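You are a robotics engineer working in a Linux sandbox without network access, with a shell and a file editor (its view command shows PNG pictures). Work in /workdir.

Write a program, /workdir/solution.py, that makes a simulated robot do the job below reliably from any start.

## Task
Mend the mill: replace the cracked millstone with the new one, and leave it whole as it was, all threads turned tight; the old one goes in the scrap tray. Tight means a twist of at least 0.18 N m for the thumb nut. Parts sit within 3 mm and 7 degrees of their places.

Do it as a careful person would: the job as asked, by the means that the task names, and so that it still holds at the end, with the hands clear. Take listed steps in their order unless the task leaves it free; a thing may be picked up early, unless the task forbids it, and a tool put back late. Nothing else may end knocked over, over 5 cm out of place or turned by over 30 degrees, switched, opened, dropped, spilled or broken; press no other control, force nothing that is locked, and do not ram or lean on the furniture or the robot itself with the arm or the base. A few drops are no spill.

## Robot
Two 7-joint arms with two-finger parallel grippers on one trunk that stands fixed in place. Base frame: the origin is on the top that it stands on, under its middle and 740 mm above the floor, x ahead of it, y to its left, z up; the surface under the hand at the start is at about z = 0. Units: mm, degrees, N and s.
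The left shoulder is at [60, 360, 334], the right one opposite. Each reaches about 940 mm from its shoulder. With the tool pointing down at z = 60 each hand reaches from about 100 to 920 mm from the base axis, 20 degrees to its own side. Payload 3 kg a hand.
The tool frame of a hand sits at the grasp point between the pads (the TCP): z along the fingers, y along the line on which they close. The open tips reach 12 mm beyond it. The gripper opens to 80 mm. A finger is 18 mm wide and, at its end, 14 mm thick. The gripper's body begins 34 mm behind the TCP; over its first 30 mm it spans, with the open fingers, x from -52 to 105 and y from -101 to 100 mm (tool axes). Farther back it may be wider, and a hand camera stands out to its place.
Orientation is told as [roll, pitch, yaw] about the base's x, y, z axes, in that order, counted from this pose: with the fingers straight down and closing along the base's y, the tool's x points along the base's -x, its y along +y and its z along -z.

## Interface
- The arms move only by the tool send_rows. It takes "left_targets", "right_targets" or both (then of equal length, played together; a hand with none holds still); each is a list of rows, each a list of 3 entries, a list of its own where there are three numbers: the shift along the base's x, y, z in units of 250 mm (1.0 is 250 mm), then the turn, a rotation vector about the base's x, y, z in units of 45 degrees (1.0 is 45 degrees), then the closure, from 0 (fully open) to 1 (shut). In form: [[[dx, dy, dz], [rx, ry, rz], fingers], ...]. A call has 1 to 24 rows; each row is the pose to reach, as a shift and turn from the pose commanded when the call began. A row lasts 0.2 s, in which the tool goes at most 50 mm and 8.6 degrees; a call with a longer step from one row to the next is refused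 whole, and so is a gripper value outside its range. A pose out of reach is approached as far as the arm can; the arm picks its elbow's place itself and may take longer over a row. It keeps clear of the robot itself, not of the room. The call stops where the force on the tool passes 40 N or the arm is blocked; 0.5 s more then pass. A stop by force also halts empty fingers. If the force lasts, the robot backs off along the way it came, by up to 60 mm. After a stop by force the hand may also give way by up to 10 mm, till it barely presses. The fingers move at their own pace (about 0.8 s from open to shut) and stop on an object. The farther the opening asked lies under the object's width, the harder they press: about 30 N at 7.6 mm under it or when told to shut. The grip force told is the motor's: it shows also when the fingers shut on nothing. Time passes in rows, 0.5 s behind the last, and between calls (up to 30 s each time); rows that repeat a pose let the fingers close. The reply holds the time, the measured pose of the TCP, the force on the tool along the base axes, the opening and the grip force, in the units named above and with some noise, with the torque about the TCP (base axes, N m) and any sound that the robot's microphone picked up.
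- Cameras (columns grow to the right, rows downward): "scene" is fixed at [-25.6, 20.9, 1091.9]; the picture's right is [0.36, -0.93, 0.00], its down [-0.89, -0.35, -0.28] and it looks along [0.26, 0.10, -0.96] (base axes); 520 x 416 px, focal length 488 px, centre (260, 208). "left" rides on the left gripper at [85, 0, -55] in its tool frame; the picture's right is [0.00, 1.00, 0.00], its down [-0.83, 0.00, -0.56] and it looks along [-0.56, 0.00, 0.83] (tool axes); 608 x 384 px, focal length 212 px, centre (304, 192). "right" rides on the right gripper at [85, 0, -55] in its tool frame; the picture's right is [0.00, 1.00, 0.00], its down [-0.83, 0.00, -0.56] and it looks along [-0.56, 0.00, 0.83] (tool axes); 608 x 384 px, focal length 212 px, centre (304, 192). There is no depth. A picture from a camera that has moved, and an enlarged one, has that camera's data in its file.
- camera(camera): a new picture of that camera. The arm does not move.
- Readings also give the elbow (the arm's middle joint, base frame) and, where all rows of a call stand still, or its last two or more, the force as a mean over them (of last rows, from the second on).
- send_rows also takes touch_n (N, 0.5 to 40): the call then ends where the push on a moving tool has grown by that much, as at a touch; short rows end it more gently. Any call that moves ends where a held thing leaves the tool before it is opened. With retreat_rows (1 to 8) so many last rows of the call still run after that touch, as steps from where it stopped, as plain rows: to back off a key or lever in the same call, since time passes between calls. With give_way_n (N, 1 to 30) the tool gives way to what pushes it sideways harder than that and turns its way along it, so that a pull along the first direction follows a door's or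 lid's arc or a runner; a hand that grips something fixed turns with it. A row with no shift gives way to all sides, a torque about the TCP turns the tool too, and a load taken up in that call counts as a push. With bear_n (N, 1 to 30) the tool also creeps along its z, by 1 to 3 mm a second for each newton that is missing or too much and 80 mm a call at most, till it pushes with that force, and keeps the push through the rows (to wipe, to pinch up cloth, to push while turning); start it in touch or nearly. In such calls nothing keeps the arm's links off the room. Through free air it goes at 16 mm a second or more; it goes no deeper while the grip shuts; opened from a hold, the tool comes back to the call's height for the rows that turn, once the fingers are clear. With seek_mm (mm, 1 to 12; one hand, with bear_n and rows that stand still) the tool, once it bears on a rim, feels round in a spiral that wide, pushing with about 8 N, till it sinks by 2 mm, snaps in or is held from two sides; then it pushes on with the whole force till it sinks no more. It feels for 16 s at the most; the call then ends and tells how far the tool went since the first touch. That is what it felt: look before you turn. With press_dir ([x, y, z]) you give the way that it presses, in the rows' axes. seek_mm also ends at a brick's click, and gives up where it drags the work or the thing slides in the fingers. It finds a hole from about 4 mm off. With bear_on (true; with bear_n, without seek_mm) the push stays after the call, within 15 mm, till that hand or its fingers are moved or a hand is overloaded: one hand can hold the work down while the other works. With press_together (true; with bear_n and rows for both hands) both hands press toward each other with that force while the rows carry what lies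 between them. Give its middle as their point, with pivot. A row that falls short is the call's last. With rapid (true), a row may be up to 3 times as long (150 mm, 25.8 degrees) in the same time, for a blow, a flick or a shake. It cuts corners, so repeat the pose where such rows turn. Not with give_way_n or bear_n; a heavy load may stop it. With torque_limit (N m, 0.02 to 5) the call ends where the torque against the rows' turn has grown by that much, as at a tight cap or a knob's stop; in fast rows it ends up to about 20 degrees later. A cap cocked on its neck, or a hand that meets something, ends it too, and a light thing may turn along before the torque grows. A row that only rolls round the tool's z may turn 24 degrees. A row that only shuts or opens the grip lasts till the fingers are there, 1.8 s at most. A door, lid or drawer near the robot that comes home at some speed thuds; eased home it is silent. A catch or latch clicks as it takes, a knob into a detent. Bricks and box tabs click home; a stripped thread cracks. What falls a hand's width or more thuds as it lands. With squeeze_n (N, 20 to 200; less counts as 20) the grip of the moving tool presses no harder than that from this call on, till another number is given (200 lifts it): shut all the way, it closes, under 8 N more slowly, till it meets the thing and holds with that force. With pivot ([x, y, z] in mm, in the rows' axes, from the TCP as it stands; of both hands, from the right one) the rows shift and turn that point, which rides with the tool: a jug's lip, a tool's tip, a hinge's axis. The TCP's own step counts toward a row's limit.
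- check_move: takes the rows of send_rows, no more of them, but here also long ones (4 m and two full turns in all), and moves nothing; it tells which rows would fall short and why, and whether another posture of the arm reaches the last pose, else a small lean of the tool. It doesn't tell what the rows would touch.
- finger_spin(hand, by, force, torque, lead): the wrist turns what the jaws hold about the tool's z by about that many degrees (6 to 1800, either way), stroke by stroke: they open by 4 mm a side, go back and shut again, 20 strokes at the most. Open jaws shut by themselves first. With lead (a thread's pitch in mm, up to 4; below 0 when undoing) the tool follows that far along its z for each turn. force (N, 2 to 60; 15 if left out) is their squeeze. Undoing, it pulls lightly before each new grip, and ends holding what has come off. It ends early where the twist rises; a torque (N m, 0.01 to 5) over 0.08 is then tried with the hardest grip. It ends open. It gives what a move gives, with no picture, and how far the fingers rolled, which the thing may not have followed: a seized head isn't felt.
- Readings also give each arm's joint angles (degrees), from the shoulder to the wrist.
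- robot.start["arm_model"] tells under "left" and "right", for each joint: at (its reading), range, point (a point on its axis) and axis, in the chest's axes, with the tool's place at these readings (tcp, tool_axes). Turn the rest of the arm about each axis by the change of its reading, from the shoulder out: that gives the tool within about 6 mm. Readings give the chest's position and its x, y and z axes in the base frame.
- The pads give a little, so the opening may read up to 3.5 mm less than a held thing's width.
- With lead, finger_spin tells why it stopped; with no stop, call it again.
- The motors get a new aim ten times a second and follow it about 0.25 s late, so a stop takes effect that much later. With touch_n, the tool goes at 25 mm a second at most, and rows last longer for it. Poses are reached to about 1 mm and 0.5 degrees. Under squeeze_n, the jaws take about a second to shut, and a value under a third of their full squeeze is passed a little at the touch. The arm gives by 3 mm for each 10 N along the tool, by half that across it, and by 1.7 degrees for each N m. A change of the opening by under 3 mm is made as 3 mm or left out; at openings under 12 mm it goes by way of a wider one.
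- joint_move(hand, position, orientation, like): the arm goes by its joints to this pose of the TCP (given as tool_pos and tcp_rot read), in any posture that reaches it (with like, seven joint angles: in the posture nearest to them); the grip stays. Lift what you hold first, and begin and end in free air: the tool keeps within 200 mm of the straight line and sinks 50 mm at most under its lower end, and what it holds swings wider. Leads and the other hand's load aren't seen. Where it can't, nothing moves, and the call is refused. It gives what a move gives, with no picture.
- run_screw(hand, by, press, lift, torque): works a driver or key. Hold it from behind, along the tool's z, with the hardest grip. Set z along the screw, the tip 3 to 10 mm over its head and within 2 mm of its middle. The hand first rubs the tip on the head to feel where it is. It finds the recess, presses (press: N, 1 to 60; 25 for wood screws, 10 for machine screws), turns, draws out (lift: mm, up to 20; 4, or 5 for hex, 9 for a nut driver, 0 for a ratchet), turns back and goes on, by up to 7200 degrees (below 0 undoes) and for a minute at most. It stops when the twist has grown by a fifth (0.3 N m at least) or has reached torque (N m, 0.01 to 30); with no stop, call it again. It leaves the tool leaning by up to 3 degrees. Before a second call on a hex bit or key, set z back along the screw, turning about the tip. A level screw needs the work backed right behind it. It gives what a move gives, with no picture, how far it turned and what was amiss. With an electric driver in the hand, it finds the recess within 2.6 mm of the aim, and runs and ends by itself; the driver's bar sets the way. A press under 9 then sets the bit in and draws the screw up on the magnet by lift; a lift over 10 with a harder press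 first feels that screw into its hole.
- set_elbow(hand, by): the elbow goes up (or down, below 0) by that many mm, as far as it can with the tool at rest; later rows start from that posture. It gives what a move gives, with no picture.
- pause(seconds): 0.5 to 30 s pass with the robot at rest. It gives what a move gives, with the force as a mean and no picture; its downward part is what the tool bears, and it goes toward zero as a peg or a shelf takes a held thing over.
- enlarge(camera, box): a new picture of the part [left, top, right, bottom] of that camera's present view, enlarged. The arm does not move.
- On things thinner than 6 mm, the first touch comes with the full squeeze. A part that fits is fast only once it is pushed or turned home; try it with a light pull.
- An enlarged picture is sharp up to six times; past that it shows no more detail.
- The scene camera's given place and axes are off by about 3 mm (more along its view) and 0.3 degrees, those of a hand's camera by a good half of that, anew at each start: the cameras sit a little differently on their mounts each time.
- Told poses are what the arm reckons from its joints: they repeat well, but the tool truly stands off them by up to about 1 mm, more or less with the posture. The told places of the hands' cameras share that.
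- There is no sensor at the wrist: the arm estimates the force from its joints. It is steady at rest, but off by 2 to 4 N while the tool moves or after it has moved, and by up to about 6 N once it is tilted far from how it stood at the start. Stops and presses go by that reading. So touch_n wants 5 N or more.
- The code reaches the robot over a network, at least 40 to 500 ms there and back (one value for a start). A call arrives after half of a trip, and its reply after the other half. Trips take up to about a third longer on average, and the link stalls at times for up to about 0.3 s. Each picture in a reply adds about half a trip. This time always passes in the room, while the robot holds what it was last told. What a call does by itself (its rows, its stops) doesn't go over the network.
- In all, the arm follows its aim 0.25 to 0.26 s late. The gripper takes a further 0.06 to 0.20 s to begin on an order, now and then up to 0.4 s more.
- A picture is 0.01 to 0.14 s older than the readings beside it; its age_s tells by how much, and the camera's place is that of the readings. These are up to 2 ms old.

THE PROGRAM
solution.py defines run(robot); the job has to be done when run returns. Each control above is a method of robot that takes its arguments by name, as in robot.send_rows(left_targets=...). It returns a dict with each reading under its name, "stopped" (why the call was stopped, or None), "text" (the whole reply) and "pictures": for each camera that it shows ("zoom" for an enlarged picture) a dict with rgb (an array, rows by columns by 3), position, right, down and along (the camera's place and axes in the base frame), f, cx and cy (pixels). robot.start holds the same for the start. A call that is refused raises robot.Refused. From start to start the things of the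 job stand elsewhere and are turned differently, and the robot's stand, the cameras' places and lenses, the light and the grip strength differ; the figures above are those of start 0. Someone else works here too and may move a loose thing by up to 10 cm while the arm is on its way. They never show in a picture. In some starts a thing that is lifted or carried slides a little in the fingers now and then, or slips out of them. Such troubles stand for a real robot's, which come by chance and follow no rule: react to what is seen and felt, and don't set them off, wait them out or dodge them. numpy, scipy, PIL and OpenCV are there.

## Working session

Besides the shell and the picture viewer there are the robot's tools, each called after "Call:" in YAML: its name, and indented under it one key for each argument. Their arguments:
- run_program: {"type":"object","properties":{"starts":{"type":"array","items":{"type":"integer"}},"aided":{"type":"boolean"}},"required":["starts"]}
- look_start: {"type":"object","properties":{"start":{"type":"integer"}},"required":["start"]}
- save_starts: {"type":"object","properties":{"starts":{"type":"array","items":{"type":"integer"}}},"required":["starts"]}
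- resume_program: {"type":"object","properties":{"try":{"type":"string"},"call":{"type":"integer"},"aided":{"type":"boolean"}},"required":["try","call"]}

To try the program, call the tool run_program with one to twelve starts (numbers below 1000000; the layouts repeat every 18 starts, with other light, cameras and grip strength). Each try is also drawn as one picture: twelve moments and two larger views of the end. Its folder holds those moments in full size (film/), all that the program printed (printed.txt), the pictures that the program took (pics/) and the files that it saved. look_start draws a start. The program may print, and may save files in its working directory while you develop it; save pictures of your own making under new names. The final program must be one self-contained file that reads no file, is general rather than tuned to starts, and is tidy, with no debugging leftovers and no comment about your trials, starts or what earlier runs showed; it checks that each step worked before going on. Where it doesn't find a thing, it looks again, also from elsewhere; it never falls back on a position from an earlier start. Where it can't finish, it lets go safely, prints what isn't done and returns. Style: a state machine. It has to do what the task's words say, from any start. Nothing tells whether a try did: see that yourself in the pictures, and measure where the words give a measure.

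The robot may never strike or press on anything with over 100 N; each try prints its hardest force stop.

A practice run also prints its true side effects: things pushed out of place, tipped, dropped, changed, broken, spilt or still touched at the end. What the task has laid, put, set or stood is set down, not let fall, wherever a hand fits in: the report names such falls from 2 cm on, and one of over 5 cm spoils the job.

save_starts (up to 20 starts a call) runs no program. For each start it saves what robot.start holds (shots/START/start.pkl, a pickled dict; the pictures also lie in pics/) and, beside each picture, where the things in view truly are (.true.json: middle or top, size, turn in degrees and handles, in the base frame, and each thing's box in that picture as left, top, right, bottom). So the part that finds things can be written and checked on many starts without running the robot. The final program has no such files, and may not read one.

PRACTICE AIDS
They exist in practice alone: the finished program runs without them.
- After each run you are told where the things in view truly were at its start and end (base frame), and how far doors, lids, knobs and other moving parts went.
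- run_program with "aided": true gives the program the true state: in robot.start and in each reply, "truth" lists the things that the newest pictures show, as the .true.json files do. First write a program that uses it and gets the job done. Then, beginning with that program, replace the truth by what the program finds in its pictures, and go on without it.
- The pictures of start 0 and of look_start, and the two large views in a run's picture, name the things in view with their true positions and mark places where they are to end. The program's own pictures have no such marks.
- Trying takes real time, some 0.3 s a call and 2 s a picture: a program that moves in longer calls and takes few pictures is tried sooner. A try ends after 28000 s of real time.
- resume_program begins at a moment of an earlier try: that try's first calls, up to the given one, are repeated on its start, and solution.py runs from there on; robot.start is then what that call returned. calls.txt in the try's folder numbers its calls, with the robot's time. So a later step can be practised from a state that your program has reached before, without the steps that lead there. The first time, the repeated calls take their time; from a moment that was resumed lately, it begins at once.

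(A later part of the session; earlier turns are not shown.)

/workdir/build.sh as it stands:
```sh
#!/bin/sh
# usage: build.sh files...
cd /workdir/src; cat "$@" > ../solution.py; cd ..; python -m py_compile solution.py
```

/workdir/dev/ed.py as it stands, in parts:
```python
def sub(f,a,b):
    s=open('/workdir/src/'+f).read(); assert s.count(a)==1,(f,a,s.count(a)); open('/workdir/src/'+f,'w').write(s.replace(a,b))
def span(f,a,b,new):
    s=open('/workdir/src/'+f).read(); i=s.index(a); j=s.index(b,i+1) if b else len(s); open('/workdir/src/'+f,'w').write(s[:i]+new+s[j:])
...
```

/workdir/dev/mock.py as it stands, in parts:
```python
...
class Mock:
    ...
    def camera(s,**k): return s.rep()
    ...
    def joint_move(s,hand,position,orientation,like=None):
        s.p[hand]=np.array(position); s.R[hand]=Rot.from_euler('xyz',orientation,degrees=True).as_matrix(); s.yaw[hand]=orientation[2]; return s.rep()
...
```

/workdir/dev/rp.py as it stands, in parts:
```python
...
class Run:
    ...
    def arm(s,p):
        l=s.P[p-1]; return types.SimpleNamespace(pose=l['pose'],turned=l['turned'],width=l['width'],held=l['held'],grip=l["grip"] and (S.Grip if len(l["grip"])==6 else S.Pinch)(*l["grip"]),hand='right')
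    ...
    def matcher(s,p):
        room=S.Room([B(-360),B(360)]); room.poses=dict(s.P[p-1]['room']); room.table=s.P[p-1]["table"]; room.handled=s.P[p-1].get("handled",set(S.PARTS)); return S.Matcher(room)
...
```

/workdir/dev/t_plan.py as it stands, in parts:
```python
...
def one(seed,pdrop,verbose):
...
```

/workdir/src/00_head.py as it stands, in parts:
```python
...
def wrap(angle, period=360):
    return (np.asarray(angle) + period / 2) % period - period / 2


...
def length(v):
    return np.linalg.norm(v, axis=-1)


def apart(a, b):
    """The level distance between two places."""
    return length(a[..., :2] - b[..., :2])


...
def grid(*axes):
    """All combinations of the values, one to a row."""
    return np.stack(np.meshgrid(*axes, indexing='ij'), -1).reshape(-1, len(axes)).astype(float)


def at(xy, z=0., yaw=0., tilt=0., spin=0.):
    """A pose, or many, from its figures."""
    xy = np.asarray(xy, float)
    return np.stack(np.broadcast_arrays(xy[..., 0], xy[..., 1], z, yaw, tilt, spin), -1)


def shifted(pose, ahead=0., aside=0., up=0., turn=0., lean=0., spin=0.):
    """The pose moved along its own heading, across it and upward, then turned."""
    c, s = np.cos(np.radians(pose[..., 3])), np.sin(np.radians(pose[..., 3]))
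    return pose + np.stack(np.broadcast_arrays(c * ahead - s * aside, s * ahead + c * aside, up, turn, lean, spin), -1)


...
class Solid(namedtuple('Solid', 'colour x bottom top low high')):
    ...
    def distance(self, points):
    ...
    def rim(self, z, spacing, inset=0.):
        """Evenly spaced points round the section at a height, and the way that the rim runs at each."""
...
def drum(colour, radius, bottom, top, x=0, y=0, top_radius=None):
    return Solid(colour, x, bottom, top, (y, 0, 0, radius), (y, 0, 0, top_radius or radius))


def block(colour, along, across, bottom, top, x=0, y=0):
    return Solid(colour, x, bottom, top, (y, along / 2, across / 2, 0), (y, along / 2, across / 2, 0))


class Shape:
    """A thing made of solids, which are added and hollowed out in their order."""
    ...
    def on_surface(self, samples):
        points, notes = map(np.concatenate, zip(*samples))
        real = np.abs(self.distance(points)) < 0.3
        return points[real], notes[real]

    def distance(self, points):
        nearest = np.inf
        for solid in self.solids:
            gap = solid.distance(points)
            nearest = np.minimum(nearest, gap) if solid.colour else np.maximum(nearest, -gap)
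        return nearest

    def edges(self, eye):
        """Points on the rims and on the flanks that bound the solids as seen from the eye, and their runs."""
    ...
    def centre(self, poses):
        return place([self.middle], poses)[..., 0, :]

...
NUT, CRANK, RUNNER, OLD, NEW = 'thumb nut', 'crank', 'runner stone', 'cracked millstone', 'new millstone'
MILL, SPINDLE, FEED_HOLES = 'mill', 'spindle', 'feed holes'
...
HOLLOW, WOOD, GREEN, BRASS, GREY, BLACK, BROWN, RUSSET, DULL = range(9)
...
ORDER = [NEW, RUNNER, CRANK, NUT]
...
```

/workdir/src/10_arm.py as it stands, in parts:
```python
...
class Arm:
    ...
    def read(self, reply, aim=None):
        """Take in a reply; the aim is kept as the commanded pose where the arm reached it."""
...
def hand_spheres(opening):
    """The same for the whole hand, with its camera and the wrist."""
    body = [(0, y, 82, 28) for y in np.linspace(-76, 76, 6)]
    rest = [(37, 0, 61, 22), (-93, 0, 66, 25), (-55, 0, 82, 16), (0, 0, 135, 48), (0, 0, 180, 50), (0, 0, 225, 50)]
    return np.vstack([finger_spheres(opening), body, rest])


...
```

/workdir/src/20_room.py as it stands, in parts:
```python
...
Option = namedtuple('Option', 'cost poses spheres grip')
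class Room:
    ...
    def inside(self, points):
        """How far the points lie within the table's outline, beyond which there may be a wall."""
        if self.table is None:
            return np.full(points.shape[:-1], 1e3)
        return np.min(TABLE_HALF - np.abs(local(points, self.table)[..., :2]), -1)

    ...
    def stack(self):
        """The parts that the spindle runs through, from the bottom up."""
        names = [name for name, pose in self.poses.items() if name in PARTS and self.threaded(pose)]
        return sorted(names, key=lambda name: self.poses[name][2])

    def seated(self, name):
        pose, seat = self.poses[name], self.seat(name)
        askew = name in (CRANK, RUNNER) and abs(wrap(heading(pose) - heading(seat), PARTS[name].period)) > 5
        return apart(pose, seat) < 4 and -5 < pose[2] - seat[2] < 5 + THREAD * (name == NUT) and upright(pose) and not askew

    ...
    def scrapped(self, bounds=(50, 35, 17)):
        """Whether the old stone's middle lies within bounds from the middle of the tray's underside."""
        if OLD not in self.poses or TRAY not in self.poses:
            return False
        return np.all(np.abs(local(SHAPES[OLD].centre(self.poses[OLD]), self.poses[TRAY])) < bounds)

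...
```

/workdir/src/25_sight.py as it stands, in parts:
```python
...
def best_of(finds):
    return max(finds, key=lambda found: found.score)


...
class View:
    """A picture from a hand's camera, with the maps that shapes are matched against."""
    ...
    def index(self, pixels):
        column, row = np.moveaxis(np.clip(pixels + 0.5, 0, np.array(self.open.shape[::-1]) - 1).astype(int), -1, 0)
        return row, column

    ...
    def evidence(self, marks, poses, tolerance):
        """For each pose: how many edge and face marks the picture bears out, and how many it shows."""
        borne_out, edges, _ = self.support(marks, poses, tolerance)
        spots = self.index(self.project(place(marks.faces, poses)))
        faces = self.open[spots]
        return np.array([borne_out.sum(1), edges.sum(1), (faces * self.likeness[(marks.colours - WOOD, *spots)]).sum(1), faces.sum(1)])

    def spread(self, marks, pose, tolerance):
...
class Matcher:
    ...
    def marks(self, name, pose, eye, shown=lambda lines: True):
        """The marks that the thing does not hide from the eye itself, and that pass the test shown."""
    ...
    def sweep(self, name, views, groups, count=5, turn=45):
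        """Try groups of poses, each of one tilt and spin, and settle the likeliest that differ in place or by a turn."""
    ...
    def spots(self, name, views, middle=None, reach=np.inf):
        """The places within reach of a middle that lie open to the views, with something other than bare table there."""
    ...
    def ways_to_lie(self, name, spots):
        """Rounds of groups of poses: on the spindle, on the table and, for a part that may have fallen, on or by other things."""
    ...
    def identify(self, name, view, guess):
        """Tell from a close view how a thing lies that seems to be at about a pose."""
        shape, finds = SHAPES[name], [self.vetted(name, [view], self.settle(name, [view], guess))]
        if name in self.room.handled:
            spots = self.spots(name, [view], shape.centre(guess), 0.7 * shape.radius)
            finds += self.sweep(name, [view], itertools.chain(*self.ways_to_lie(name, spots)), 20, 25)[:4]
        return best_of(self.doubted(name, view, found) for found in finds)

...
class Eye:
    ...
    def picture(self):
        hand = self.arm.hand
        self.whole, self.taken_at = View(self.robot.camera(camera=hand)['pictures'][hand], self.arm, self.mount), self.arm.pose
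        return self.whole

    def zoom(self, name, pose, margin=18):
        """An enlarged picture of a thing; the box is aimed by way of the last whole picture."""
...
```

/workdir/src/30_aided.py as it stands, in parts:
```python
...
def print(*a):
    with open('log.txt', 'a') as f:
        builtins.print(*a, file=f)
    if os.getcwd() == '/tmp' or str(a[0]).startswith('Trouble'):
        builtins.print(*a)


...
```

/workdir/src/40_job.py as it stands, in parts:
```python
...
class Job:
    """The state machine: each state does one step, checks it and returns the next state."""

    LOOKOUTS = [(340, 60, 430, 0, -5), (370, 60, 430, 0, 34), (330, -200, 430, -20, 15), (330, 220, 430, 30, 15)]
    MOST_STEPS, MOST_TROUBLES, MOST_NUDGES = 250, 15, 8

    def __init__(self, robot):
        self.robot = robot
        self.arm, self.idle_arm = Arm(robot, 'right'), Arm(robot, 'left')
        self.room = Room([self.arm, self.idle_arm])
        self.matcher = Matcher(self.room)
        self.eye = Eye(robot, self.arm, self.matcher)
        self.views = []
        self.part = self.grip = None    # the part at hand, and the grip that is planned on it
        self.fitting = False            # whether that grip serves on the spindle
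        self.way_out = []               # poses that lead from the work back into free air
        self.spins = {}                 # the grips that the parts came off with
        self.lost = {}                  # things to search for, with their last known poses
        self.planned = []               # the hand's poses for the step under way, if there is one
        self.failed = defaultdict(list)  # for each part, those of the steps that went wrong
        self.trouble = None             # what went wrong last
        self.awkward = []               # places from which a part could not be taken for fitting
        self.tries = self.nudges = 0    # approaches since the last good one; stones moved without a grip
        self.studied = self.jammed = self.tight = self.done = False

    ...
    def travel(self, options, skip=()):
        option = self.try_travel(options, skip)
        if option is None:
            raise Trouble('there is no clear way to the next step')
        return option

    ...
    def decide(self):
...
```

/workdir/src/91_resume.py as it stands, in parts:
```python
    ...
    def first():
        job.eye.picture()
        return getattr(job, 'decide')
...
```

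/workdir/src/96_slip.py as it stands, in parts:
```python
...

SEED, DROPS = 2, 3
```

```bash
cd /workdir; awk 'length>125 {print FILENAME": "FNR": "length": "$0}' src/00_head.py src/10_arm.py src/20_room.py src/25_sight.py src/40_job.py; ./build.sh 00_head.py 10_arm.py 20_room.py 25_sight.py 40_job.py; python - <<'E'
import ast,re
src=open('/workdir/solution.py').read(); t=ast.parse(src)
names=[n.name for n in ast.walk(t) if isinstance(n,(ast.FunctionDef,ast.ClassDef))]+[x.id for n in t.body if isinstance(n,ast.Assign) for x in ast.walk(n.targets[0]) if isinstance(x,ast.Name)]
print([n for n in set(names) if len(re.findall(r'\b'+n+r'\b',src))<2])
for f in ast.walk(t):
    if isinstance(f,ast.FunctionDef):
        st={x.id for x in ast.walk(f) if isinstance(x,ast.Name) and isinstance(x.ctx,ast.Store)}|{a.arg for a in f.args.args}
        ld={x.id for x in ast.walk(f) if isinstance(x,ast.Name) and isinstance(x.ctx,ast.Load)}
        if st-ld-{'_','self'}: print(f.name,st-ld-{'_','self'})
print(len(src.split('\n')))
E
```

```text
src/00_head.py: 167: 126:         self.rims, self.runs = self.on_surface([solid.rim(z, spacing) for solid in solids for z in (solid.bottom, solid.top)])
src/00_head.py: 254: 129:     RUNNER: Shape(3, drum(DULL, 29, 0, 16), drum(DULL, 22, 16, 35, top_radius=29), drum(HOLLOW, 20.5, 16.5, 35, top_radius=27.5),
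src/20_room.py: 49: 133:         return len(list(itertools.takewhile(lambda names: names[0] == names[1] and self.seated(names[0]), zip(self.stack(), ORDER))))
src/20_room.py: 103: 126:         gaps = [self.distance(points, skip), self.inside(points) + np.where(body, 8, 25), np.where(body, points[..., 2], 1e3)]
src/25_sight.py: 125: 135:         return np.array([borne_out.sum(1), edges.sum(1), (faces * self.likeness[(marks.colours - WOOD, *spots)]).sum(1), faces.sum(1)])
src/25_sight.py: 317: 136:             scores[(apart(centres, centres[k]) < min(shape.radius / 2, 45)) & (np.abs(wrap(poses - poses[k])[:, 3:]).max(1) < turn)] = 0
src/25_sight.py: 344: 130:         """Rounds of groups of poses: on the spindle, on the table and, for a part that may have fallen, on or by other things."""
src/25_sight.py: 417: 127:         self.whole, self.taken_at = View(self.robot.camera(camera=hand)['pictures'][hand], self.arm, self.mount), self.arm.pose
src/25_sight.py: 451: 129:                 if score > self.PLAUSIBLE and not any(length(shape.centre(pose) - centre) < shape.radius / 2 for centre in seen):
src/25_sight.py: 453: 128:                     best = best_of([best, matcher.identify(name, self.zoom(name, pose, 18 + handled * shape.radius / 3), pose)])
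src/40_job.py: 68: 127:         return sum(any(length((poses[k] - failed[k])[:3]) < 20 and abs(wrap(poses[k][3] - failed[k][3])) < 25 for k in (0, -1))
src/40_job.py: 100: 128:         for azimuth, radius, height, like in ((75, 340, 540, [-30, 0, 125, 0, 95, 0]), (135, 340, 540, [-30, 0, 125, 0, 95, 0]),
src/40_job.py: 103: 130:             arm.read(self.robot.joint_move(hand=arm.hand, position=position, orientation=[0, 0, azimuth], like=[-azimuth, *like]))
src/40_job.py: 114: 130:                     found = matcher.sweep(name, views, itertools.chain(*matcher.ways_to_lie(name, matcher.spots(name, views))), 8)
src/40_job.py: 256: 130:         """Those that serve to set a part down better than it lies; an overturned crank is leant askew, to roll it on its side."""
src/40_job.py: 268: 131:         for point, (yaw, tilt, ahead, up) in itertools.product(points, grid(range(0, 360, 15), (-30, 0, 20, 40), (0, -6), (0, 5))):
src/40_job.py: 381: 128:             options.append(Option(cost + off + tilt, [shifted(press, up=65), press, press + end - pose], hand_spheres(0), None))
src/40_job.py: 425: 131:         costs = 0.1 * (apart(spots, room.poses[MILL]) + apart(spots, arm.aim)) + 1.2 * np.maximum(0, 70 - free) + 1e3 * (free < 20)
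src/40_job.py: 471: 136:         hover, work = self.travel([Option(cost, [shifted(work, up=65), work], spheres, grip) for cost, work in zip(costs, works)]).poses
src/40_job.py: 658: 134:             left += ['the nut is not tight'] * (not self.tight) + ['the cracked millstone is not in the tray'] * (not room.scrapped())
[]
1794
```

```bash
cd /workdir; PYTHONPATH=dev python - <<'E'
from ed import *
sub(H,'''        self.rims, self.runs = self.on_surface([solid.rim(z, spacing) for solid in solids for z in (solid.bottom, solid.top)])
''','''        rims = [solid.rim(z, spacing) for solid in solids for z in (solid.bottom, solid.top)]
        self.rims, self.runs = self.on_surface(rims)
''')
sub(H,'''    RUNNER: Shape(3, drum(DULL, 29, 0, 16), drum(DULL, 22, 16, 35, top_radius=29), drum(HOLLOW, 20.5, 16.5, 35, top_radius=27.5),
                  drum(BRASS, 11, 16, 40), block(BRASS, 14, 14, 40, 53), drum(HOLLOW, 4.5, 0, 53)),
''','''    RUNNER: Shape(3, drum(DULL, 29, 0, 16), drum(DULL, 22, 16, 35, top_radius=29),
                  drum(HOLLOW, 20.5, 16.5, 35, top_radius=27.5), drum(BRASS, 11, 16, 40),
                  block(BRASS, 14, 14, 40, 53), drum(HOLLOW, 4.5, 0, 53)),
''')
sub(R,'''        return len(list(itertools.takewhile(lambda names: names[0] == names[1] and self.seated(names[0]), zip(self.stack(), ORDER))))
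''','''        in_place = [name == wanted and self.seated(name) for name, wanted in zip(self.stack(), ORDER)]
        return [*in_place, False].index(False)
''')
sub(R,'''        gaps = [self.distance(points, skip), self.inside(points) + np.where(body, 8, 25), np.where(body, points[..., 2], 1e3)]
        return (np.min(gaps, 0) - radii).min(-1)
''','''        to_edge, to_table = self.inside(points) + np.where(body, 8, 25), np.where(body, points[..., 2], 1e3)
        return (np.min([self.distance(points, skip), to_edge, to_table], 0) - radii).min(-1)
''')
sub(V,'''        faces = self.open[spots]
        return np.array([borne_out.sum(1), edges.sum(1), (faces * self.likeness[(marks.colours - WOOD, *spots)]).sum(1), faces.sum(1)])
''','''        faces, alike = self.open[spots], self.likeness[(marks.colours - WOOD, *spots)]
        return np.array([borne_out.sum(1), edges.sum(1), (faces * alike).sum(1), faces.sum(1)])
''')
sub(V,'''            scores[(apart(centres, centres[k]) < min(shape.radius / 2, 45)) & (np.abs(wrap(poses - poses[k])[:, 3:]).max(1) < turn)] = 0
''','''            close = apart(centres, centres[k]) < min(shape.radius / 2, 45)
            scores[close & (np.abs(wrap(poses - poses[k])[:, 3:]).max(1) < turn)] = 0
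''')
sub(V,'''"""Rounds of groups of poses: on the spindle, on the table and, for a part that may have fallen, on or by other things."""''',
'''"""Rounds of groups of poses: on the spindle, on the table and, if it may have fallen, on or by other things."""''')
sub(V,'''        hand = self.arm.hand
        self.whole, self.taken_at = View(self.robot.camera(camera=hand)['pictures'][hand], self.arm, self.mount), self.arm.pose
''','''        picture = self.robot.camera(camera=self.arm.hand)['pictures'][self.arm.hand]
        self.whole, self.taken_at = View(picture, self.arm, self.mount), self.arm.pose
''')
sub(V,'''                if score > self.PLAUSIBLE and not any(length(shape.centre(pose) - centre) < shape.radius / 2 for centre in seen):
                    seen += [shape.centre(pose)] * handled
                    best = best_of([best, matcher.identify(name, self.zoom(name, pose, 18 + handled * shape.radius / 3), pose)])
''','''                centre = shape.centre(pose)
                if score > self.PLAUSIBLE and not any(length(centre - other) < shape.radius / 2 for other in seen):
                    seen += [centre] * handled
                    view = self.zoom(name, pose, 18 + handled * shape.radius / 3)
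                    best = best_of([best, matcher.identify(name, view, pose)])
''')
sub(J,'''        return sum(any(length((poses[k] - failed[k])[:3]) < 20 and abs(wrap(poses[k][3] - failed[k][3])) < 25 for k in (0, -1))
                   for failed in self.failed[self.part])
''','''        def alike(one, other):
            return length((one - other)[:3]) < 20 and abs(wrap(one[3] - other[3])) < 25

        return sum(alike(poses[0], failed[0]) or alike(poses[-1], failed[-1]) for failed in self.failed[self.part])
''')
sub(J,'''        for azimuth, radius, height, like in ((75, 340, 540, [-30, 0, 125, 0, 95, 0]), (135, 340, 540, [-30, 0, 125, 0, 95, 0]),
                                              (135, 480, 370, [5, 0, 120, 0, 62, 0])):
            position = shifted(at(arm.shoulder, height, azimuth), radius)[:3].tolist()
            arm.read(self.robot.joint_move(hand=arm.hand, position=position, orientation=[0, 0, azimuth], like=[-azimuth, *like]))
''','''        folded, lowered = [-30, 0, 125, 0, 95, 0], [5, 0, 120, 0, 62, 0]
        for azimuth, radius, height, like in ((75, 340, 540, folded), (135, 340, 540, folded), (135, 480, 370, lowered)):
            position = shifted(at(arm.shoulder, height, azimuth), radius)[:3].tolist()
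            arm.read(self.robot.joint_move(hand=arm.hand, position=position, orientation=[0, 0, azimuth],
                                           like=[-azimuth, *like]))
''')
sub(J,'''                    found = matcher.sweep(name, views, itertools.chain(*matcher.ways_to_lie(name, matcher.spots(name, views))), 8)
''','''                    groups = itertools.chain(*matcher.ways_to_lie(name, matcher.spots(name, views)))
                    found = matcher.sweep(name, views, groups, 8)
''')
sub(J,'''"""Those that serve to set a part down better than it lies; an overturned crank is leant askew, to roll it on its side."""''',
'''"""Those that serve to set a part down better than it lies; an overturned crank is rolled on its side first."""''')
sub(J,'''        for point, (yaw, tilt, ahead, up) in itertools.product(points, grid(range(0, 360, 15), (-30, 0, 20, 40), (0, -6), (0, 5))):
''','''        angles_and_offsets = grid(range(0, 360, 15), (-30, 0, 20, 40), (0, -6), (0, 5))
        for point, (yaw, tilt, ahead, up) in itertools.product(points, angles_and_offsets):
''')
sub(J,'''            options.append(Option(cost + off + tilt, [shifted(press, up=65), press, press + end - pose], hand_spheres(0), None))
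''','''            poses = [shifted(press, up=65), press, press + end - pose]
            options.append(Option(cost + off + tilt, poses, hand_spheres(0), None))
''')
sub(J,'''        costs = 0.1 * (apart(spots, room.poses[MILL]) + apart(spots, arm.aim)) + 1.2 * np.maximum(0, 70 - free) + 1e3 * (free < 20)
''','''        costs = 0.1 * (apart(spots, room.poses[MILL]) + apart(spots, arm.aim))
        costs += 1.2 * np.maximum(0, 70 - free) + 1e3 * (free < 20)
''')
sub(J,'''        hover, work = self.travel([Option(cost, [shifted(work, up=65), work], spheres, grip) for cost, work in zip(costs, works)]).poses
''','''        options = [Option(cost, [shifted(work, up=65), work], spheres, grip) for cost, work in zip(costs, works)]
        hover, work = self.travel(options).poses
''')
sub(J,'''            left += ['the nut is not tight'] * (not self.tight) + ['the cracked millstone is not in the tray'] * (not room.scrapped())
''','''            left += ['the nut is not tight'] * (not self.tight)
            left += ['the cracked millstone is not in the tray'] * (not room.scrapped())
''')
span(J,'''        self.part = self.grip = None ''','''        self.studied = self.jammed''','''        self.part = self.grip = None        # the part at hand, and the grip that is planned on it
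        self.fitting = False                # whether that grip serves on the spindle
        self.way_out = []                   # poses that lead from the work back into free air
        self.spins = {}                     # the grips that the parts came off with
        self.lost = {}                      # things to search for, with their last known poses
        self.planned = []                   # the hand's poses for the step under way, if there is one
        self.failed = defaultdict(list)     # for each part, those of the steps that went wrong
        self.trouble = None                 # what went wrong last
        self.awkward = []                   # places from which a part could not be taken for fitting
        self.tries = self.nudges = 0        # approaches since the last good one; stones moved without a grip
''')
sub(J,'''    """The state machine: each state does one step, checks it and returns the next state."""
''','''    """The state machine: each state does one step, checks it and returns the next state.

    clear_left_arm -> survey -> study_mill -> decide, which goes by where the parts are seen to be:
        search                                               for a thing that is lost
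        approach -> [unscrew] -> lift -> set_aside or scrap  for a part that has to come off
        approach -> lift -> fit -> [screw_on]                for the part that goes on next
        slide, push_in                                       for a stone that no grip reaches
        inspect                                              when the mill is whole
    A state that fails raises Trouble, which leads by recover back to decide.
    """
''')
E
sed -n 1,40p src/40_job.py; awk 'length>125 {print FILENAME": "FNR": "length}' src/[0124]*.py; sed -i 's/SEED, DROPS = 2, 3/SEED, DROPS = 3, 3/' src/96_slip.py; ./build.sh 00_head.py 10_arm.py 20_room.py 25_sight.py 40_job.py 90_dev.py 96_slip.py; cd dev; cat t_plan.py | head -20; OMP_NUM_THREADS=1 timeout 400 python t_plan.py 0 2 0.1 | tail
```

```text
# ---------------------------------------------------------------- The job

class Job:
    """The state machine: each state does one step, checks it and returns the next state.

    clear_left_arm -> survey -> study_mill -> decide, which goes by where the parts are seen to be:
        search                                               for a thing that is lost
        approach -> [unscrew] -> lift -> set_aside or scrap  for a part that has to come off
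        approach -> lift -> fit -> [screw_on]                for the part that goes on next
        slide, push_in                                       for a stone that no grip reaches
        inspect                                              when the mill is whole
    A state that fails raises Trouble, which leads by recover back to decide.
    """

    LOOKOUTS = [(340, 60, 430, 0, -5), (370, 60, 430, 0, 34), (330, -200, 430, -20, 15), (330, 220, 430, 30, 15)]
    MOST_STEPS, MOST_TROUBLES, MOST_NUDGES = 250, 15, 8

    def __init__(self, robot):
        self.robot = robot
        self.arm, self.idle_arm = Arm(robot, 'right'), Arm(robot, 'left')
        self.room = Room([self.arm, self.idle_arm])
        self.matcher = Matcher(self.room)
        self.eye = Eye(robot, self.arm, self.matcher)
        self.views = []
        self.part = self.grip = None        # the part at hand, and the grip that is planned on it
        self.fitting = False                # whether that grip serves on the spindle
        self.way_out = []                   # poses that lead from the work back into free air
        self.spins = {}                     # the grips that the parts came off with
        self.lost = {}                      # things to search for, with their last known poses
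        self.planned = []                   # the hand's poses for the step under way, if there is one
        self.failed = defaultdict(list)     # for each part, those of the steps that went wrong
        self.trouble = None                 # what went wrong last
        self.awkward = []                   # places from which a part could not be taken for fitting
        self.tries = self.nudges = 0        # approaches since the last good one; stones moved without a grip
        self.studied = self.jammed = self.tight = self.done = False

    def run(self):
        state, troubles = self.clear_left_arm, 0
        for _ in range(self.MOST_STEPS):
            try:
"""planner-only Monte Carlo: t_plan.py seed0 seed1 drop_prob [v]"""
from rp import *
RUNS={}
for d in sorted(glob.glob('/workdir/runs/02[4-7]_start*')):
    if '025_start67' not in d: RUNS[int(d.split('start')[1])%18]=d
SS=loadsrc('00_head.py','10_arm.py','20_room.py','25_sight.py','40_job.py')
at,shifted,place,SH=SS.at,SS.shifted,SS.place,SS.SHAPES
def one(seed,pdrop,verbose):
    rng=np.random.default_rng(seed); d=RUNS[seed%18]
    k=[k for k,s in enumerate(Run(d).states) if s['state']=='approach'][0]
    _,job=job_at(d,k,SS); arm,room=job.arm,job.room; job.spins={}; trace=[]; n=dict(moves=0,drops=0)
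    def say(*a): trace.append(' '.join(str(x) for x in a))
    def send(poses,**o):
        arm.pose=arm.aim=poses[-1]; arm.turned=arm.aim_turned=SS.rotation(arm.aim); arm.arrived=True; arm.stopped=''
        arm.width=max(arm.opening,(arm.grip or job.grip).width if arm.held or (arm.opening==0 and job.grip and cur[0]=='lift') else 0); return True
    def feel(*w,force=7):
        send([shifted(w[-1],up=7*(force==7))]); return force==7
    arm.send,arm.feel=send,feel; job.mind_elbow=lambda:None; arm.can_follow=lambda w:True
    def free(name,pose,gap):
        hull=place(SH[name].bulk[::7],pose); return room.distance(hull,[name]).min()>gap and room.inside(hull).min()>5
2 2
```

Call:
run_program:
  starts: [90,91,94,95,97,98,100,103,104,105,106,107]
  aided: true

```text
start 90: the program ran to its end; ended at 513 s after 268 calls; force stops 0; side effects: none; picture: runs/050_start90/film.png
truly, at the start (base frame, mm): new millstone middle [283.0, 387.0, 8.0], turned 24.0 degrees; runner stone middle [360.0, 100.0, 107.0], turned -90.0 degrees; mill crank middle [360.0, 61.0, 142.0], turned -90.0 degrees; thumb nut middle [360.0, 100.0, 145.0], turned -90.0 degrees; cracked millstone middle [360.0, 100.0, 72.0], turned -90.0 degrees; scrap tray top [243.0, -90.0, 4.0], turned -70.0 degrees; leaflet middle [600.0, 467.0, 133.0], turned -86.0 degrees; poppy seed mill middle [348.0, 100.0, 75.0], turned -90.0 degrees
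truly, at the end (base frame, mm): new millstone middle [360.0, 100.0, 72.0], turned 0.0 degrees; runner stone middle [360.0, 100.0, 106.0], turned -90.0 degrees; mill crank middle [359.0, 61.0, 142.0], turned -91.0 degrees; thumb nut middle [360.0, 100.0, 145.0], turned -140.0 degrees; cracked millstone middle [241.0, -90.0, 12.0], turned -23.0 degrees; scrap tray top [243.0, -90.0, 4.0], turned -70.0 degrees; scrap tray middle [243.0, -90.0, 15.0], turned -70.0 degrees; poppy seed mill middle [348.0, 100.0, 75.0], turned -90.0 degrees
drop runner stone [500.  71. 240.]; drop runner stone [500.  70. 143.]; done True t=512 pics 57 gap 492 ['167:set_aside:the runner stone slipped o', '191:lift:the cracked millstone slipped o', '272:fit:the runner stone slipped out of ']

start 91: the program ran to its end; ended at 647 s after 316 calls; force stops 0; side effects: none; picture: runs/050_start91/film.png
truly, at the start (base frame, mm): new millstone middle [275.0, 295.0, 8.0], turned -44.0 degrees; runner stone middle [260.0, 150.0, 107.0], turned -90.0 degrees; mill crank middle [260.0, 111.0, 142.0], turned -90.0 degrees; thumb nut middle [260.0, 150.0, 145.0], turned -90.0 degrees; cracked millstone middle [260.0, 150.0, 72.0], turned -90.0 degrees; scrap tray top [259.0, -119.0, 4.0], turned -90.0 degrees; leaflet middle [547.0, 327.0, 133.0], turned -91.0 degrees; poppy seed mill middle [248.0, 150.0, 75.0], turned -90.0 degrees
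truly, at the end (base frame, mm): new millstone middle [260.0, 150.0, 72.0], turned -1.0 degrees; runner stone middle [259.0, 150.0, 106.0], turned -90.0 degrees; mill crank middle [259.0, 111.0, 142.0], turned -91.0 degrees; thumb nut middle [260.0, 150.0, 145.0], turned -65.0 degrees; cracked millstone middle [256.0, -121.0, 12.0], turned -130.0 degrees; scrap tray top [259.0, -119.0, 4.0], turned -90.0 degrees; scrap tray middle [259.0, -119.0, 15.0], turned -90.0 degrees
drop thumb nut [259. 149. 197.]; drop crank [348.  49. 145.]; done True t=646 pics 66 gap 342 ['142:lift:the thumb nut slipped out of th', '390:fit:the crank slipped out of the fin']

start 94: the program ran to its end; ended at 744 s after 368 calls; force stops 0; side effects: none; picture: runs/050_start94/film.png
truly, at the start (base frame, mm): new millstone middle [289.0, 137.0, 8.0], turned -145.0 degrees; runner stone middle [360.0, 0.0, 107.0], turned -90.0 degrees; mill crank middle [360.0, -39.0, 142.0], turned -90.0 degrees; thumb nut middle [360.0, 0.0, 145.0], turned -90.0 degrees; scrap tray top [437.0, -177.0, 4.0], turned -108.0 degrees; leaflet middle [492.0, 354.0, 133.0], turned -78.0 degrees; scrap tray middle [437.0, -177.0, 15.0], turned -108.0 degrees
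truly, at the end (base frame, mm): new millstone middle [360.0, 0.0, 72.0], turned -180.0 degrees; runner stone middle [360.0, 0.0, 106.0], turned -90.0 degrees; mill crank middle [361.0, -39.0, 142.0], turned -90.0 degrees; thumb nut middle [360.0, 0.0, 145.0], turned -42.0 degrees; cracked millstone middle [439.0, -176.0, 12.0], turned -138.0 degrees; scrap tray top [439.0, -176.0, 4.0], turned -108.0 degrees; scrap tray middle [439.0, -176.0, 15.0], turned -108.0 degrees; poppy seed mill middle [348.0, 0.0, 75.0], turned -90.0 degrees
drop thumb nut [496. -29.  59.]; drop crank [480. -53. 150.]; drop cracked millstone [403. -48. 183.]; done True t=743 pics 88 gap 450 ['138:set_aside:the thumb nut slipped out ', '171:set_aside:the crank slipped out of t', '316:scrap:the cracked millstone slipped ', '499:set_aside:the crank met something on']

start 95: the program ran to its end; ended at 568 s after 315 calls; force stops 0; side effects: none; picture: runs/050_start95/film.png
truly, at the start (base frame, mm): new millstone middle [291.0, 219.0, 8.0], turned -81.0 degrees; runner stone middle [360.0, 0.0, 107.0], turned -90.0 degrees; mill crank middle [360.0, -39.0, 142.0], turned -90.0 degrees; thumb nut middle [360.0, 0.0, 145.0], turned -90.0 degrees; cracked millstone middle [360.0, 0.0, 72.0], turned -90.0 degrees; leaflet middle [570.0, 282.0, 133.0], turned -93.0 degrees
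truly, at the end (base frame, mm): new millstone middle [360.0, 0.0, 72.0], turned -90.0 degrees; runner stone middle [360.0, 0.0, 106.0], turned -90.0 degrees; mill crank middle [359.0, -38.0, 142.0], turned -91.0 degrees; thumb nut middle [360.0, 0.0, 145.0], turned -79.0 degrees; cracked millstone middle [370.0, -238.0, 12.0], turned -1.0 degrees; scrap tray top [374.0, -234.0, 4.0], turned -72.0 degrees; scrap tray middle [374.0, -234.0, 15.0], turned -72.0 degrees; poppy seed mill middle [348.0, 0.0, 75.0], turned -90.0 degrees
drop runner stone [360.  -0. 164.]; drop cracked millstone [ 421. -188.  139.]; drop new millstone [292. 220. 130.]; done True t=567 pics 68 gap 460 ['190:lift:the runner stone slipped out of', '249:scrap:the cracked millstone slipped ', '330:fit:the new millstone slipped out of']

start 97: the program ran to its end; ended at 1188 s after 575 calls; force stops 2, the hardest at 40 N; side effects: none; picture: runs/050_start97/film.png
truly, at the start (base frame, mm): new millstone middle [381.0, 185.0, 8.0], turned -22.0 degrees; runner stone middle [310.0, 50.0, 107.0], turned -90.0 degrees; mill crank middle [310.0, 11.0, 142.0], turned -90.0 degrees; thumb nut middle [310.0, 50.0, 145.0], turned -90.0 degrees; cracked millstone middle [310.0, 50.0, 72.0], turned -90.0 degrees; scrap tray top [268.0, -128.0, 4.0], turned -116.0 degrees; leaflet middle [574.0, 289.0, 133.0], turned -93.0 degrees
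truly, at the end (base frame, mm): new millstone middle [505.0, -168.0, 8.0], turned -73.0 degrees; runner stone middle [353.0, 18.0, 79.0], turned -127.0 degrees; mill crank middle [126.0, 91.0, 22.0], turned -90.0 degrees; thumb nut middle [447.0, -50.0, 11.0], turned -75.0 degrees; cracked millstone middle [267.0, -129.0, 12.0], turned 152.0 degrees; scrap tray top [268.0, -128.0, 4.0], turned -116.0 degrees; poppy seed mill middle [298.0, 50.0, 75.0], turned -90.0 degrees; scrap tray middle [268.0, -128.0, 15.0], turned -116.0 degrees; leaflet middle [574.0, 289.0, 133.0], turned -93.0 degrees
drop runner stone [329.  28. 240.]; drop new millstone [307.  52. 182.]; Not done: the new millstone is not on the mill; the runner stone is not on the mill; the crank is not on the mill; the thumb nut is not on the mill; the nut is not tight.  Last trouble: the new millstone does not go home.
done False t=1188 pics 158 gap 395 ['171:set_aside:the runner stone slipped o', '395:approach:the fingers did not get dow', '402:approach:the right hand did not get ', '408:approach:the right hand did not get ', '416:approach:the fingers did not get dow', '462:fit:the new millstone slipped out of']

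start 98: the program ran to its end; ended at 220 s after 97 calls; force stops 0; side effects: none; picture: runs/050_start98/film.png
truly, at the start (base frame, mm): new millstone middle [158.0, 193.0, 8.0], turned 56.0 degrees; runner stone middle [260.0, 200.0, 107.0], turned -90.0 degrees; mill crank middle [260.0, 161.0, 142.0], turned -90.0 degrees; thumb nut middle [260.0, 200.0, 145.0], turned -90.0 degrees; cracked millstone middle [260.0, 200.0, 72.0], turned -90.0 degrees; scrap tray top [353.0, -88.0, 4.0], turned -77.0 degrees; leaflet middle [471.0, 583.0, 133.0], turned -95.0 degrees
truly, at the end (base frame, mm): new millstone middle [158.0, 193.0, 8.0], turned 56.0 degrees; runner stone middle [260.0, 200.0, 107.0], turned -90.0 degrees; mill crank middle [259.0, 160.0, 140.0], turned -90.0 degrees; thumb nut middle [684.0, -21.0, 14.0], turned -108.0 degrees; cracked millstone middle [260.0, 200.0, 72.0], turned -90.0 degrees; scrap tray top [353.0, -88.0, 4.0], turned -77.0 degrees; leaflet middle [471.0, 583.0, 133.0], turned -95.0 degrees; poppy seed mill middle [248.0, 200.0, 75.0], turned -90.0 degrees
drop thumb nut [279. 178. 195.]; Not done: the new millstone is not on the mill; the runner stone is not on the mill; the crank is not on the mill; the thumb nut is not on the mill; the nut is not tight; the cracked millstone is not in the tray.  Last trouble: the thumb nut is nowhere to be seen.
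done False t=220 pics 19 gap 422 ['123:set_aside:the thumb nut slipped out ']

start 100: the program ran to its end; ended at 469 s after 273 calls; force stops 0; side effects: none; picture: runs/050_start100/film.png
truly, at the start (base frame, mm): new millstone middle [453.0, 109.0, 8.0], turned 54.0 degrees; runner stone middle [325.0, 99.0, 107.0], turned -135.0 degrees; mill crank middle [298.0, 71.0, 142.0], turned -135.0 degrees; thumb nut middle [325.0, 99.0, 145.0], turned -135.0 degrees; cracked millstone middle [325.0, 99.0, 72.0], turned -135.0 degrees; scrap tray top [164.0, -135.0, 4.0], turned -173.0 degrees; leaflet middle [726.0, 86.0, 133.0], turned -139.0 degrees; poppy seed mill middle [317.0, 108.0, 75.0], turned -135.0 degrees
truly, at the end (base frame, mm): new millstone middle [325.0, 99.0, 72.0], turned 44.0 degrees; runner stone middle [325.0, 99.0, 106.0], turned -135.0 degrees; mill crank middle [298.0, 72.0, 142.0], turned -136.0 degrees; thumb nut middle [325.0, 99.0, 145.0], turned -132.0 degrees; cracked millstone middle [166.0, -136.0, 12.0], turned -99.0 degrees; scrap tray top [164.0, -135.0, 4.0], turned -173.0 degrees; scrap tray middle [164.0, -135.0, 15.0], turned -173.0 degrees
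drop crank [206. 186. 140.]; drop cracked millstone [328. 101. 155.]; drop crank [205. 186.  67.]; done True t=469 pics 54 gap 219 ['146:set_aside:the crank slipped out of t', '198:lift:the cracked millstone slipped o', '288:lift:the crank slipped out of the fi']

start 103: the program ran to its end; ended at 586 s after 340 calls; force stops 0; side effects: none; picture: runs/050_start103/film.png
truly, at the start (base frame, mm): new millstone middle [279.0, 191.0, 8.0], turned -56.0 degrees; runner stone middle [255.0, 28.0, 107.0], turned -135.0 degrees; mill crank middle [227.0, 1.0, 142.0], turned -135.0 degrees; thumb nut middle [255.0, 28.0, 145.0], turned -135.0 degrees; cracked millstone middle [255.0, 28.0, 72.0], turned -135.0 degrees; scrap tray top [101.0, -99.0, 4.0], turned -107.0 degrees; leaflet middle [596.0, 25.0, 133.0], turned -149.0 degrees
truly, at the end (base frame, mm): new millstone middle [255.0, 28.0, 72.0], turned 44.0 degrees; runner stone middle [255.0, 28.0, 106.0], turned -135.0 degrees; mill crank middle [227.0, 1.0, 142.0], turned -136.0 degrees; thumb nut middle [255.0, 28.0, 145.0], turned -115.0 degrees; cracked millstone middle [97.0, -100.0, 12.0], turned 89.0 degrees; scrap tray top [101.0, -99.0, 4.0], turned -107.0 degrees; scrap tray middle [101.0, -99.0, 15.0], turned -107.0 degrees; poppy seed mill middle [246.0, 37.0, 75.0], turned -135.0 degrees
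drop new millstone [269. 110. 180.]; drop thumb nut [471. 184. 101.]; done True t=585 pics 74 gap 228 ['227:fit:the new millstone slipped out of', '312:fit:the crank slipped out of the fin', '428:fit:the thumb nut slipped out of the']

start 104: the program ran to its end; ended at 577 s after 309 calls; force stops 0; side effects: none; picture: runs/050_start104/film.png
truly, at the start (base frame, mm): new millstone middle [303.0, 411.0, 8.0], turned -108.0 degrees; runner stone middle [260.0, 150.0, 107.0], turned -90.0 degrees; mill crank middle [260.0, 111.0, 142.0], turned -90.0 degrees; thumb nut middle [260.0, 150.0, 145.0], turned -90.0 degrees; cracked millstone middle [260.0, 150.0, 72.0], turned -90.0 degrees; scrap tray top [258.0, -25.0, 4.0], turned -109.0 degrees; leaflet middle [501.0, 503.0, 133.0], turned -90.0 degrees
truly, at the end (base frame, mm): new millstone middle [260.0, 150.0, 72.0], turned -90.0 degrees; runner stone middle [260.0, 150.0, 106.0], turned -90.0 degrees; mill crank middle [259.0, 111.0, 142.0], turned -91.0 degrees; thumb nut middle [260.0, 150.0, 145.0], turned -61.0 degrees; cracked millstone middle [261.0, -27.0, 12.0], turned -150.0 degrees; scrap tray top [258.0, -25.0, 4.0], turned -109.0 degrees; scrap tray middle [258.0, -25.0, 15.0], turned -109.0 degrees; poppy seed mill middle [248.0, 150.0, 75.0], turned -90.0 degrees
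drop new millstone [252. 419. 129.]; drop runner stone [427. 186. 216.]; drop crank [416.  81.  79.]; done True t=577 pics 67 gap 339 ['121:set_aside:the thumb nut slipped out ', '218:fit:the new millstone slipped out of', '282:fit:the runner stone slipped out of ', '329:lift:the crank slipped out of the fi']

start 105: the program ran to its end; ended at 659 s after 338 calls; force stops 0; side effects: none; picture: runs/050_start105/film.png
truly, at the start (base frame, mm): new millstone middle [218.0, 188.0, 8.0], turned -91.0 degrees; runner stone middle [310.0, 150.0, 107.0], turned -90.0 degrees; mill crank middle [310.0, 111.0, 142.0], turned -90.0 degrees; thumb nut middle [310.0, 150.0, 145.0], turned -90.0 degrees; cracked millstone middle [310.0, 150.0, 72.0], turned -90.0 degrees; leaflet middle [440.0, 484.0, 133.0], turned -105.0 degrees; poppy seed mill middle [298.0, 150.0, 75.0], turned -90.0 degrees
truly, at the end (base frame, mm): new millstone middle [310.0, 150.0, 72.0], turned 1.0 degrees; runner stone middle [310.0, 150.0, 106.0], turned -90.0 degrees; mill crank middle [310.0, 111.0, 142.0], turned -91.0 degrees; thumb nut middle [310.0, 150.0, 145.0], turned -111.0 degrees; cracked millstone middle [197.0, -97.0, 12.0], turned -67.0 degrees; scrap tray top [194.0, -96.0, 4.0], turned -127.0 degrees; scrap tray middle [194.0, -96.0, 15.0], turned -127.0 degrees
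drop thumb nut [381.  27. 202.]; drop new millstone [123. 109. 108.]; done True t=657 pics 72 gap 418 ['147:set_aside:the thumb nut slipped out ', '222:lift:the cracked millstone slipped o', '303:fit:the new millstone slipped out of']

start 106: the program ran to its end; ended at 617 s after 342 calls; force stops 0; side effects: none; picture: runs/050_start106/film.png
truly, at the start (base frame, mm): new millstone middle [347.0, 50.0, 8.0], turned -95.0 degrees; runner stone middle [310.0, 150.0, 107.0], turned -90.0 degrees; mill crank middle [310.0, 111.0, 142.0], turned -90.0 degrees; thumb nut middle [310.0, 150.0, 145.0], turned -90.0 degrees; cracked millstone middle [310.0, 150.0, 72.0], turned -90.0 degrees; scrap tray top [201.0, -86.0, 4.0], turned -92.0 degrees; leaflet middle [545.0, 448.0, 133.0], turned -94.0 degrees
truly, at the end (base frame, mm): new millstone middle [310.0, 150.0, 72.0], turned -91.0 degrees; runner stone middle [310.0, 150.0, 106.0], turned -89.0 degrees; mill crank middle [310.0, 111.0, 142.0], turned -90.0 degrees; thumb nut middle [310.0, 150.0, 145.0], turned -128.0 degrees; cracked millstone middle [199.0, -87.0, 12.0], turned 171.0 degrees; scrap tray top [201.0, -86.0, 4.0], turned -92.0 degrees; scrap tray middle [201.0, -86.0, 15.0], turned -92.0 degrees; poppy seed mill middle [298.0, 150.0, 75.0], turned -90.0 degrees
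drop thumb nut [143. 115.  82.]; drop crank [322. 127. 190.]; drop cracked millstone [278.  17. 161.]; done True t=616 pics 74 gap 446 ['144:set_aside:the thumb nut slipped out ', '175:set_aside:the crank slipped out of t', '234:scrap:the cracked millstone slipped ']

start 107: the program ran to its end; ended at 518 s after 316 calls; force stops 0; side effects: none; picture: runs/050_start107/film.png
truly, at the start (base frame, mm): new millstone middle [259.0, 240.0, 8.0], turned 120.0 degrees; runner stone middle [360.0, 100.0, 107.0], turned -90.0 degrees; mill crank middle [360.0, 61.0, 142.0], turned -90.0 degrees; thumb nut middle [360.0, 100.0, 145.0], turned -90.0 degrees; cracked millstone middle [360.0, 100.0, 72.0], turned -90.0 degrees; scrap tray top [259.0, -133.0, 4.0], turned -104.0 degrees; leaflet middle [509.0, 437.0, 133.0], turned -82.0 degrees; poppy seed mill middle [348.0, 100.0, 75.0], turned -90.0 degrees
truly, at the end (base frame, mm): new millstone middle [360.0, 100.0, 72.0], turned 90.0 degrees; runner stone middle [360.0, 100.0, 106.0], turned -89.0 degrees; mill crank middle [361.0, 61.0, 142.0], turned -90.0 degrees; thumb nut middle [360.0, 100.0, 145.0], turned -141.0 degrees; cracked millstone middle [257.0, -134.0, 12.0], turned -74.0 degrees; scrap tray top [259.0, -133.0, 4.0], turned -104.0 degrees; scrap tray middle [259.0, -133.0, 15.0], turned -104.0 degrees; poppy seed mill middle [348.0, 100.0, 75.0], turned -90.0 degrees
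drop crank [361.  99. 188.]; drop cracked millstone [364.  98. 109.]; drop crank [242.  45. 146.]; done True t=518 pics 65 gap 488 ['146:lift:the crank slipped out of the fi', '213:lift:the cracked millstone slipped o', '320:fit:the crank slipped out of the fin']
```

```bash
cd /workdir && ls && wc -l src/*.py && cat build.sh && ls runs | tail -30
```

```text
__pycache__
build.sh
dev
m.png
m0.png
m1.png
old
pics
runs
shots
solution.py
src
start0
tab.py
   327 src/00_head.py
   160 src/10_arm.py
   162 src/20_room.py
   487 src/25_sight.py
    89 src/30_aided.py
   681 src/40_job.py
   138 src/90_dev.py
    32 src/91_resume.py
    33 src/95_drop.py
    37 src/96_slip.py
    19 src/probe.py
    16 src/probe2.py
    13 src/probe3.py
     9 src/resume.py
  2203 total
#!/bin/sh
# usage: build.sh files...
cd /workdir/src; cat "$@" > ../solution.py; cd ..; python -m py_compile solution.py
040_start121
040_start123
040_start124
040_start126
040_start128
040_start129
040_start137
040_start138
040_start143
041_start128
042_start137
043_start124
044_start124
045_start124
046_start123
047_start128
048_start129
049_start129
050_start100
050_start103
050_start104
050_start105
050_start106
050_start107
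050_start90
050_start91
050_start94
050_start95
050_start97
050_start98
```

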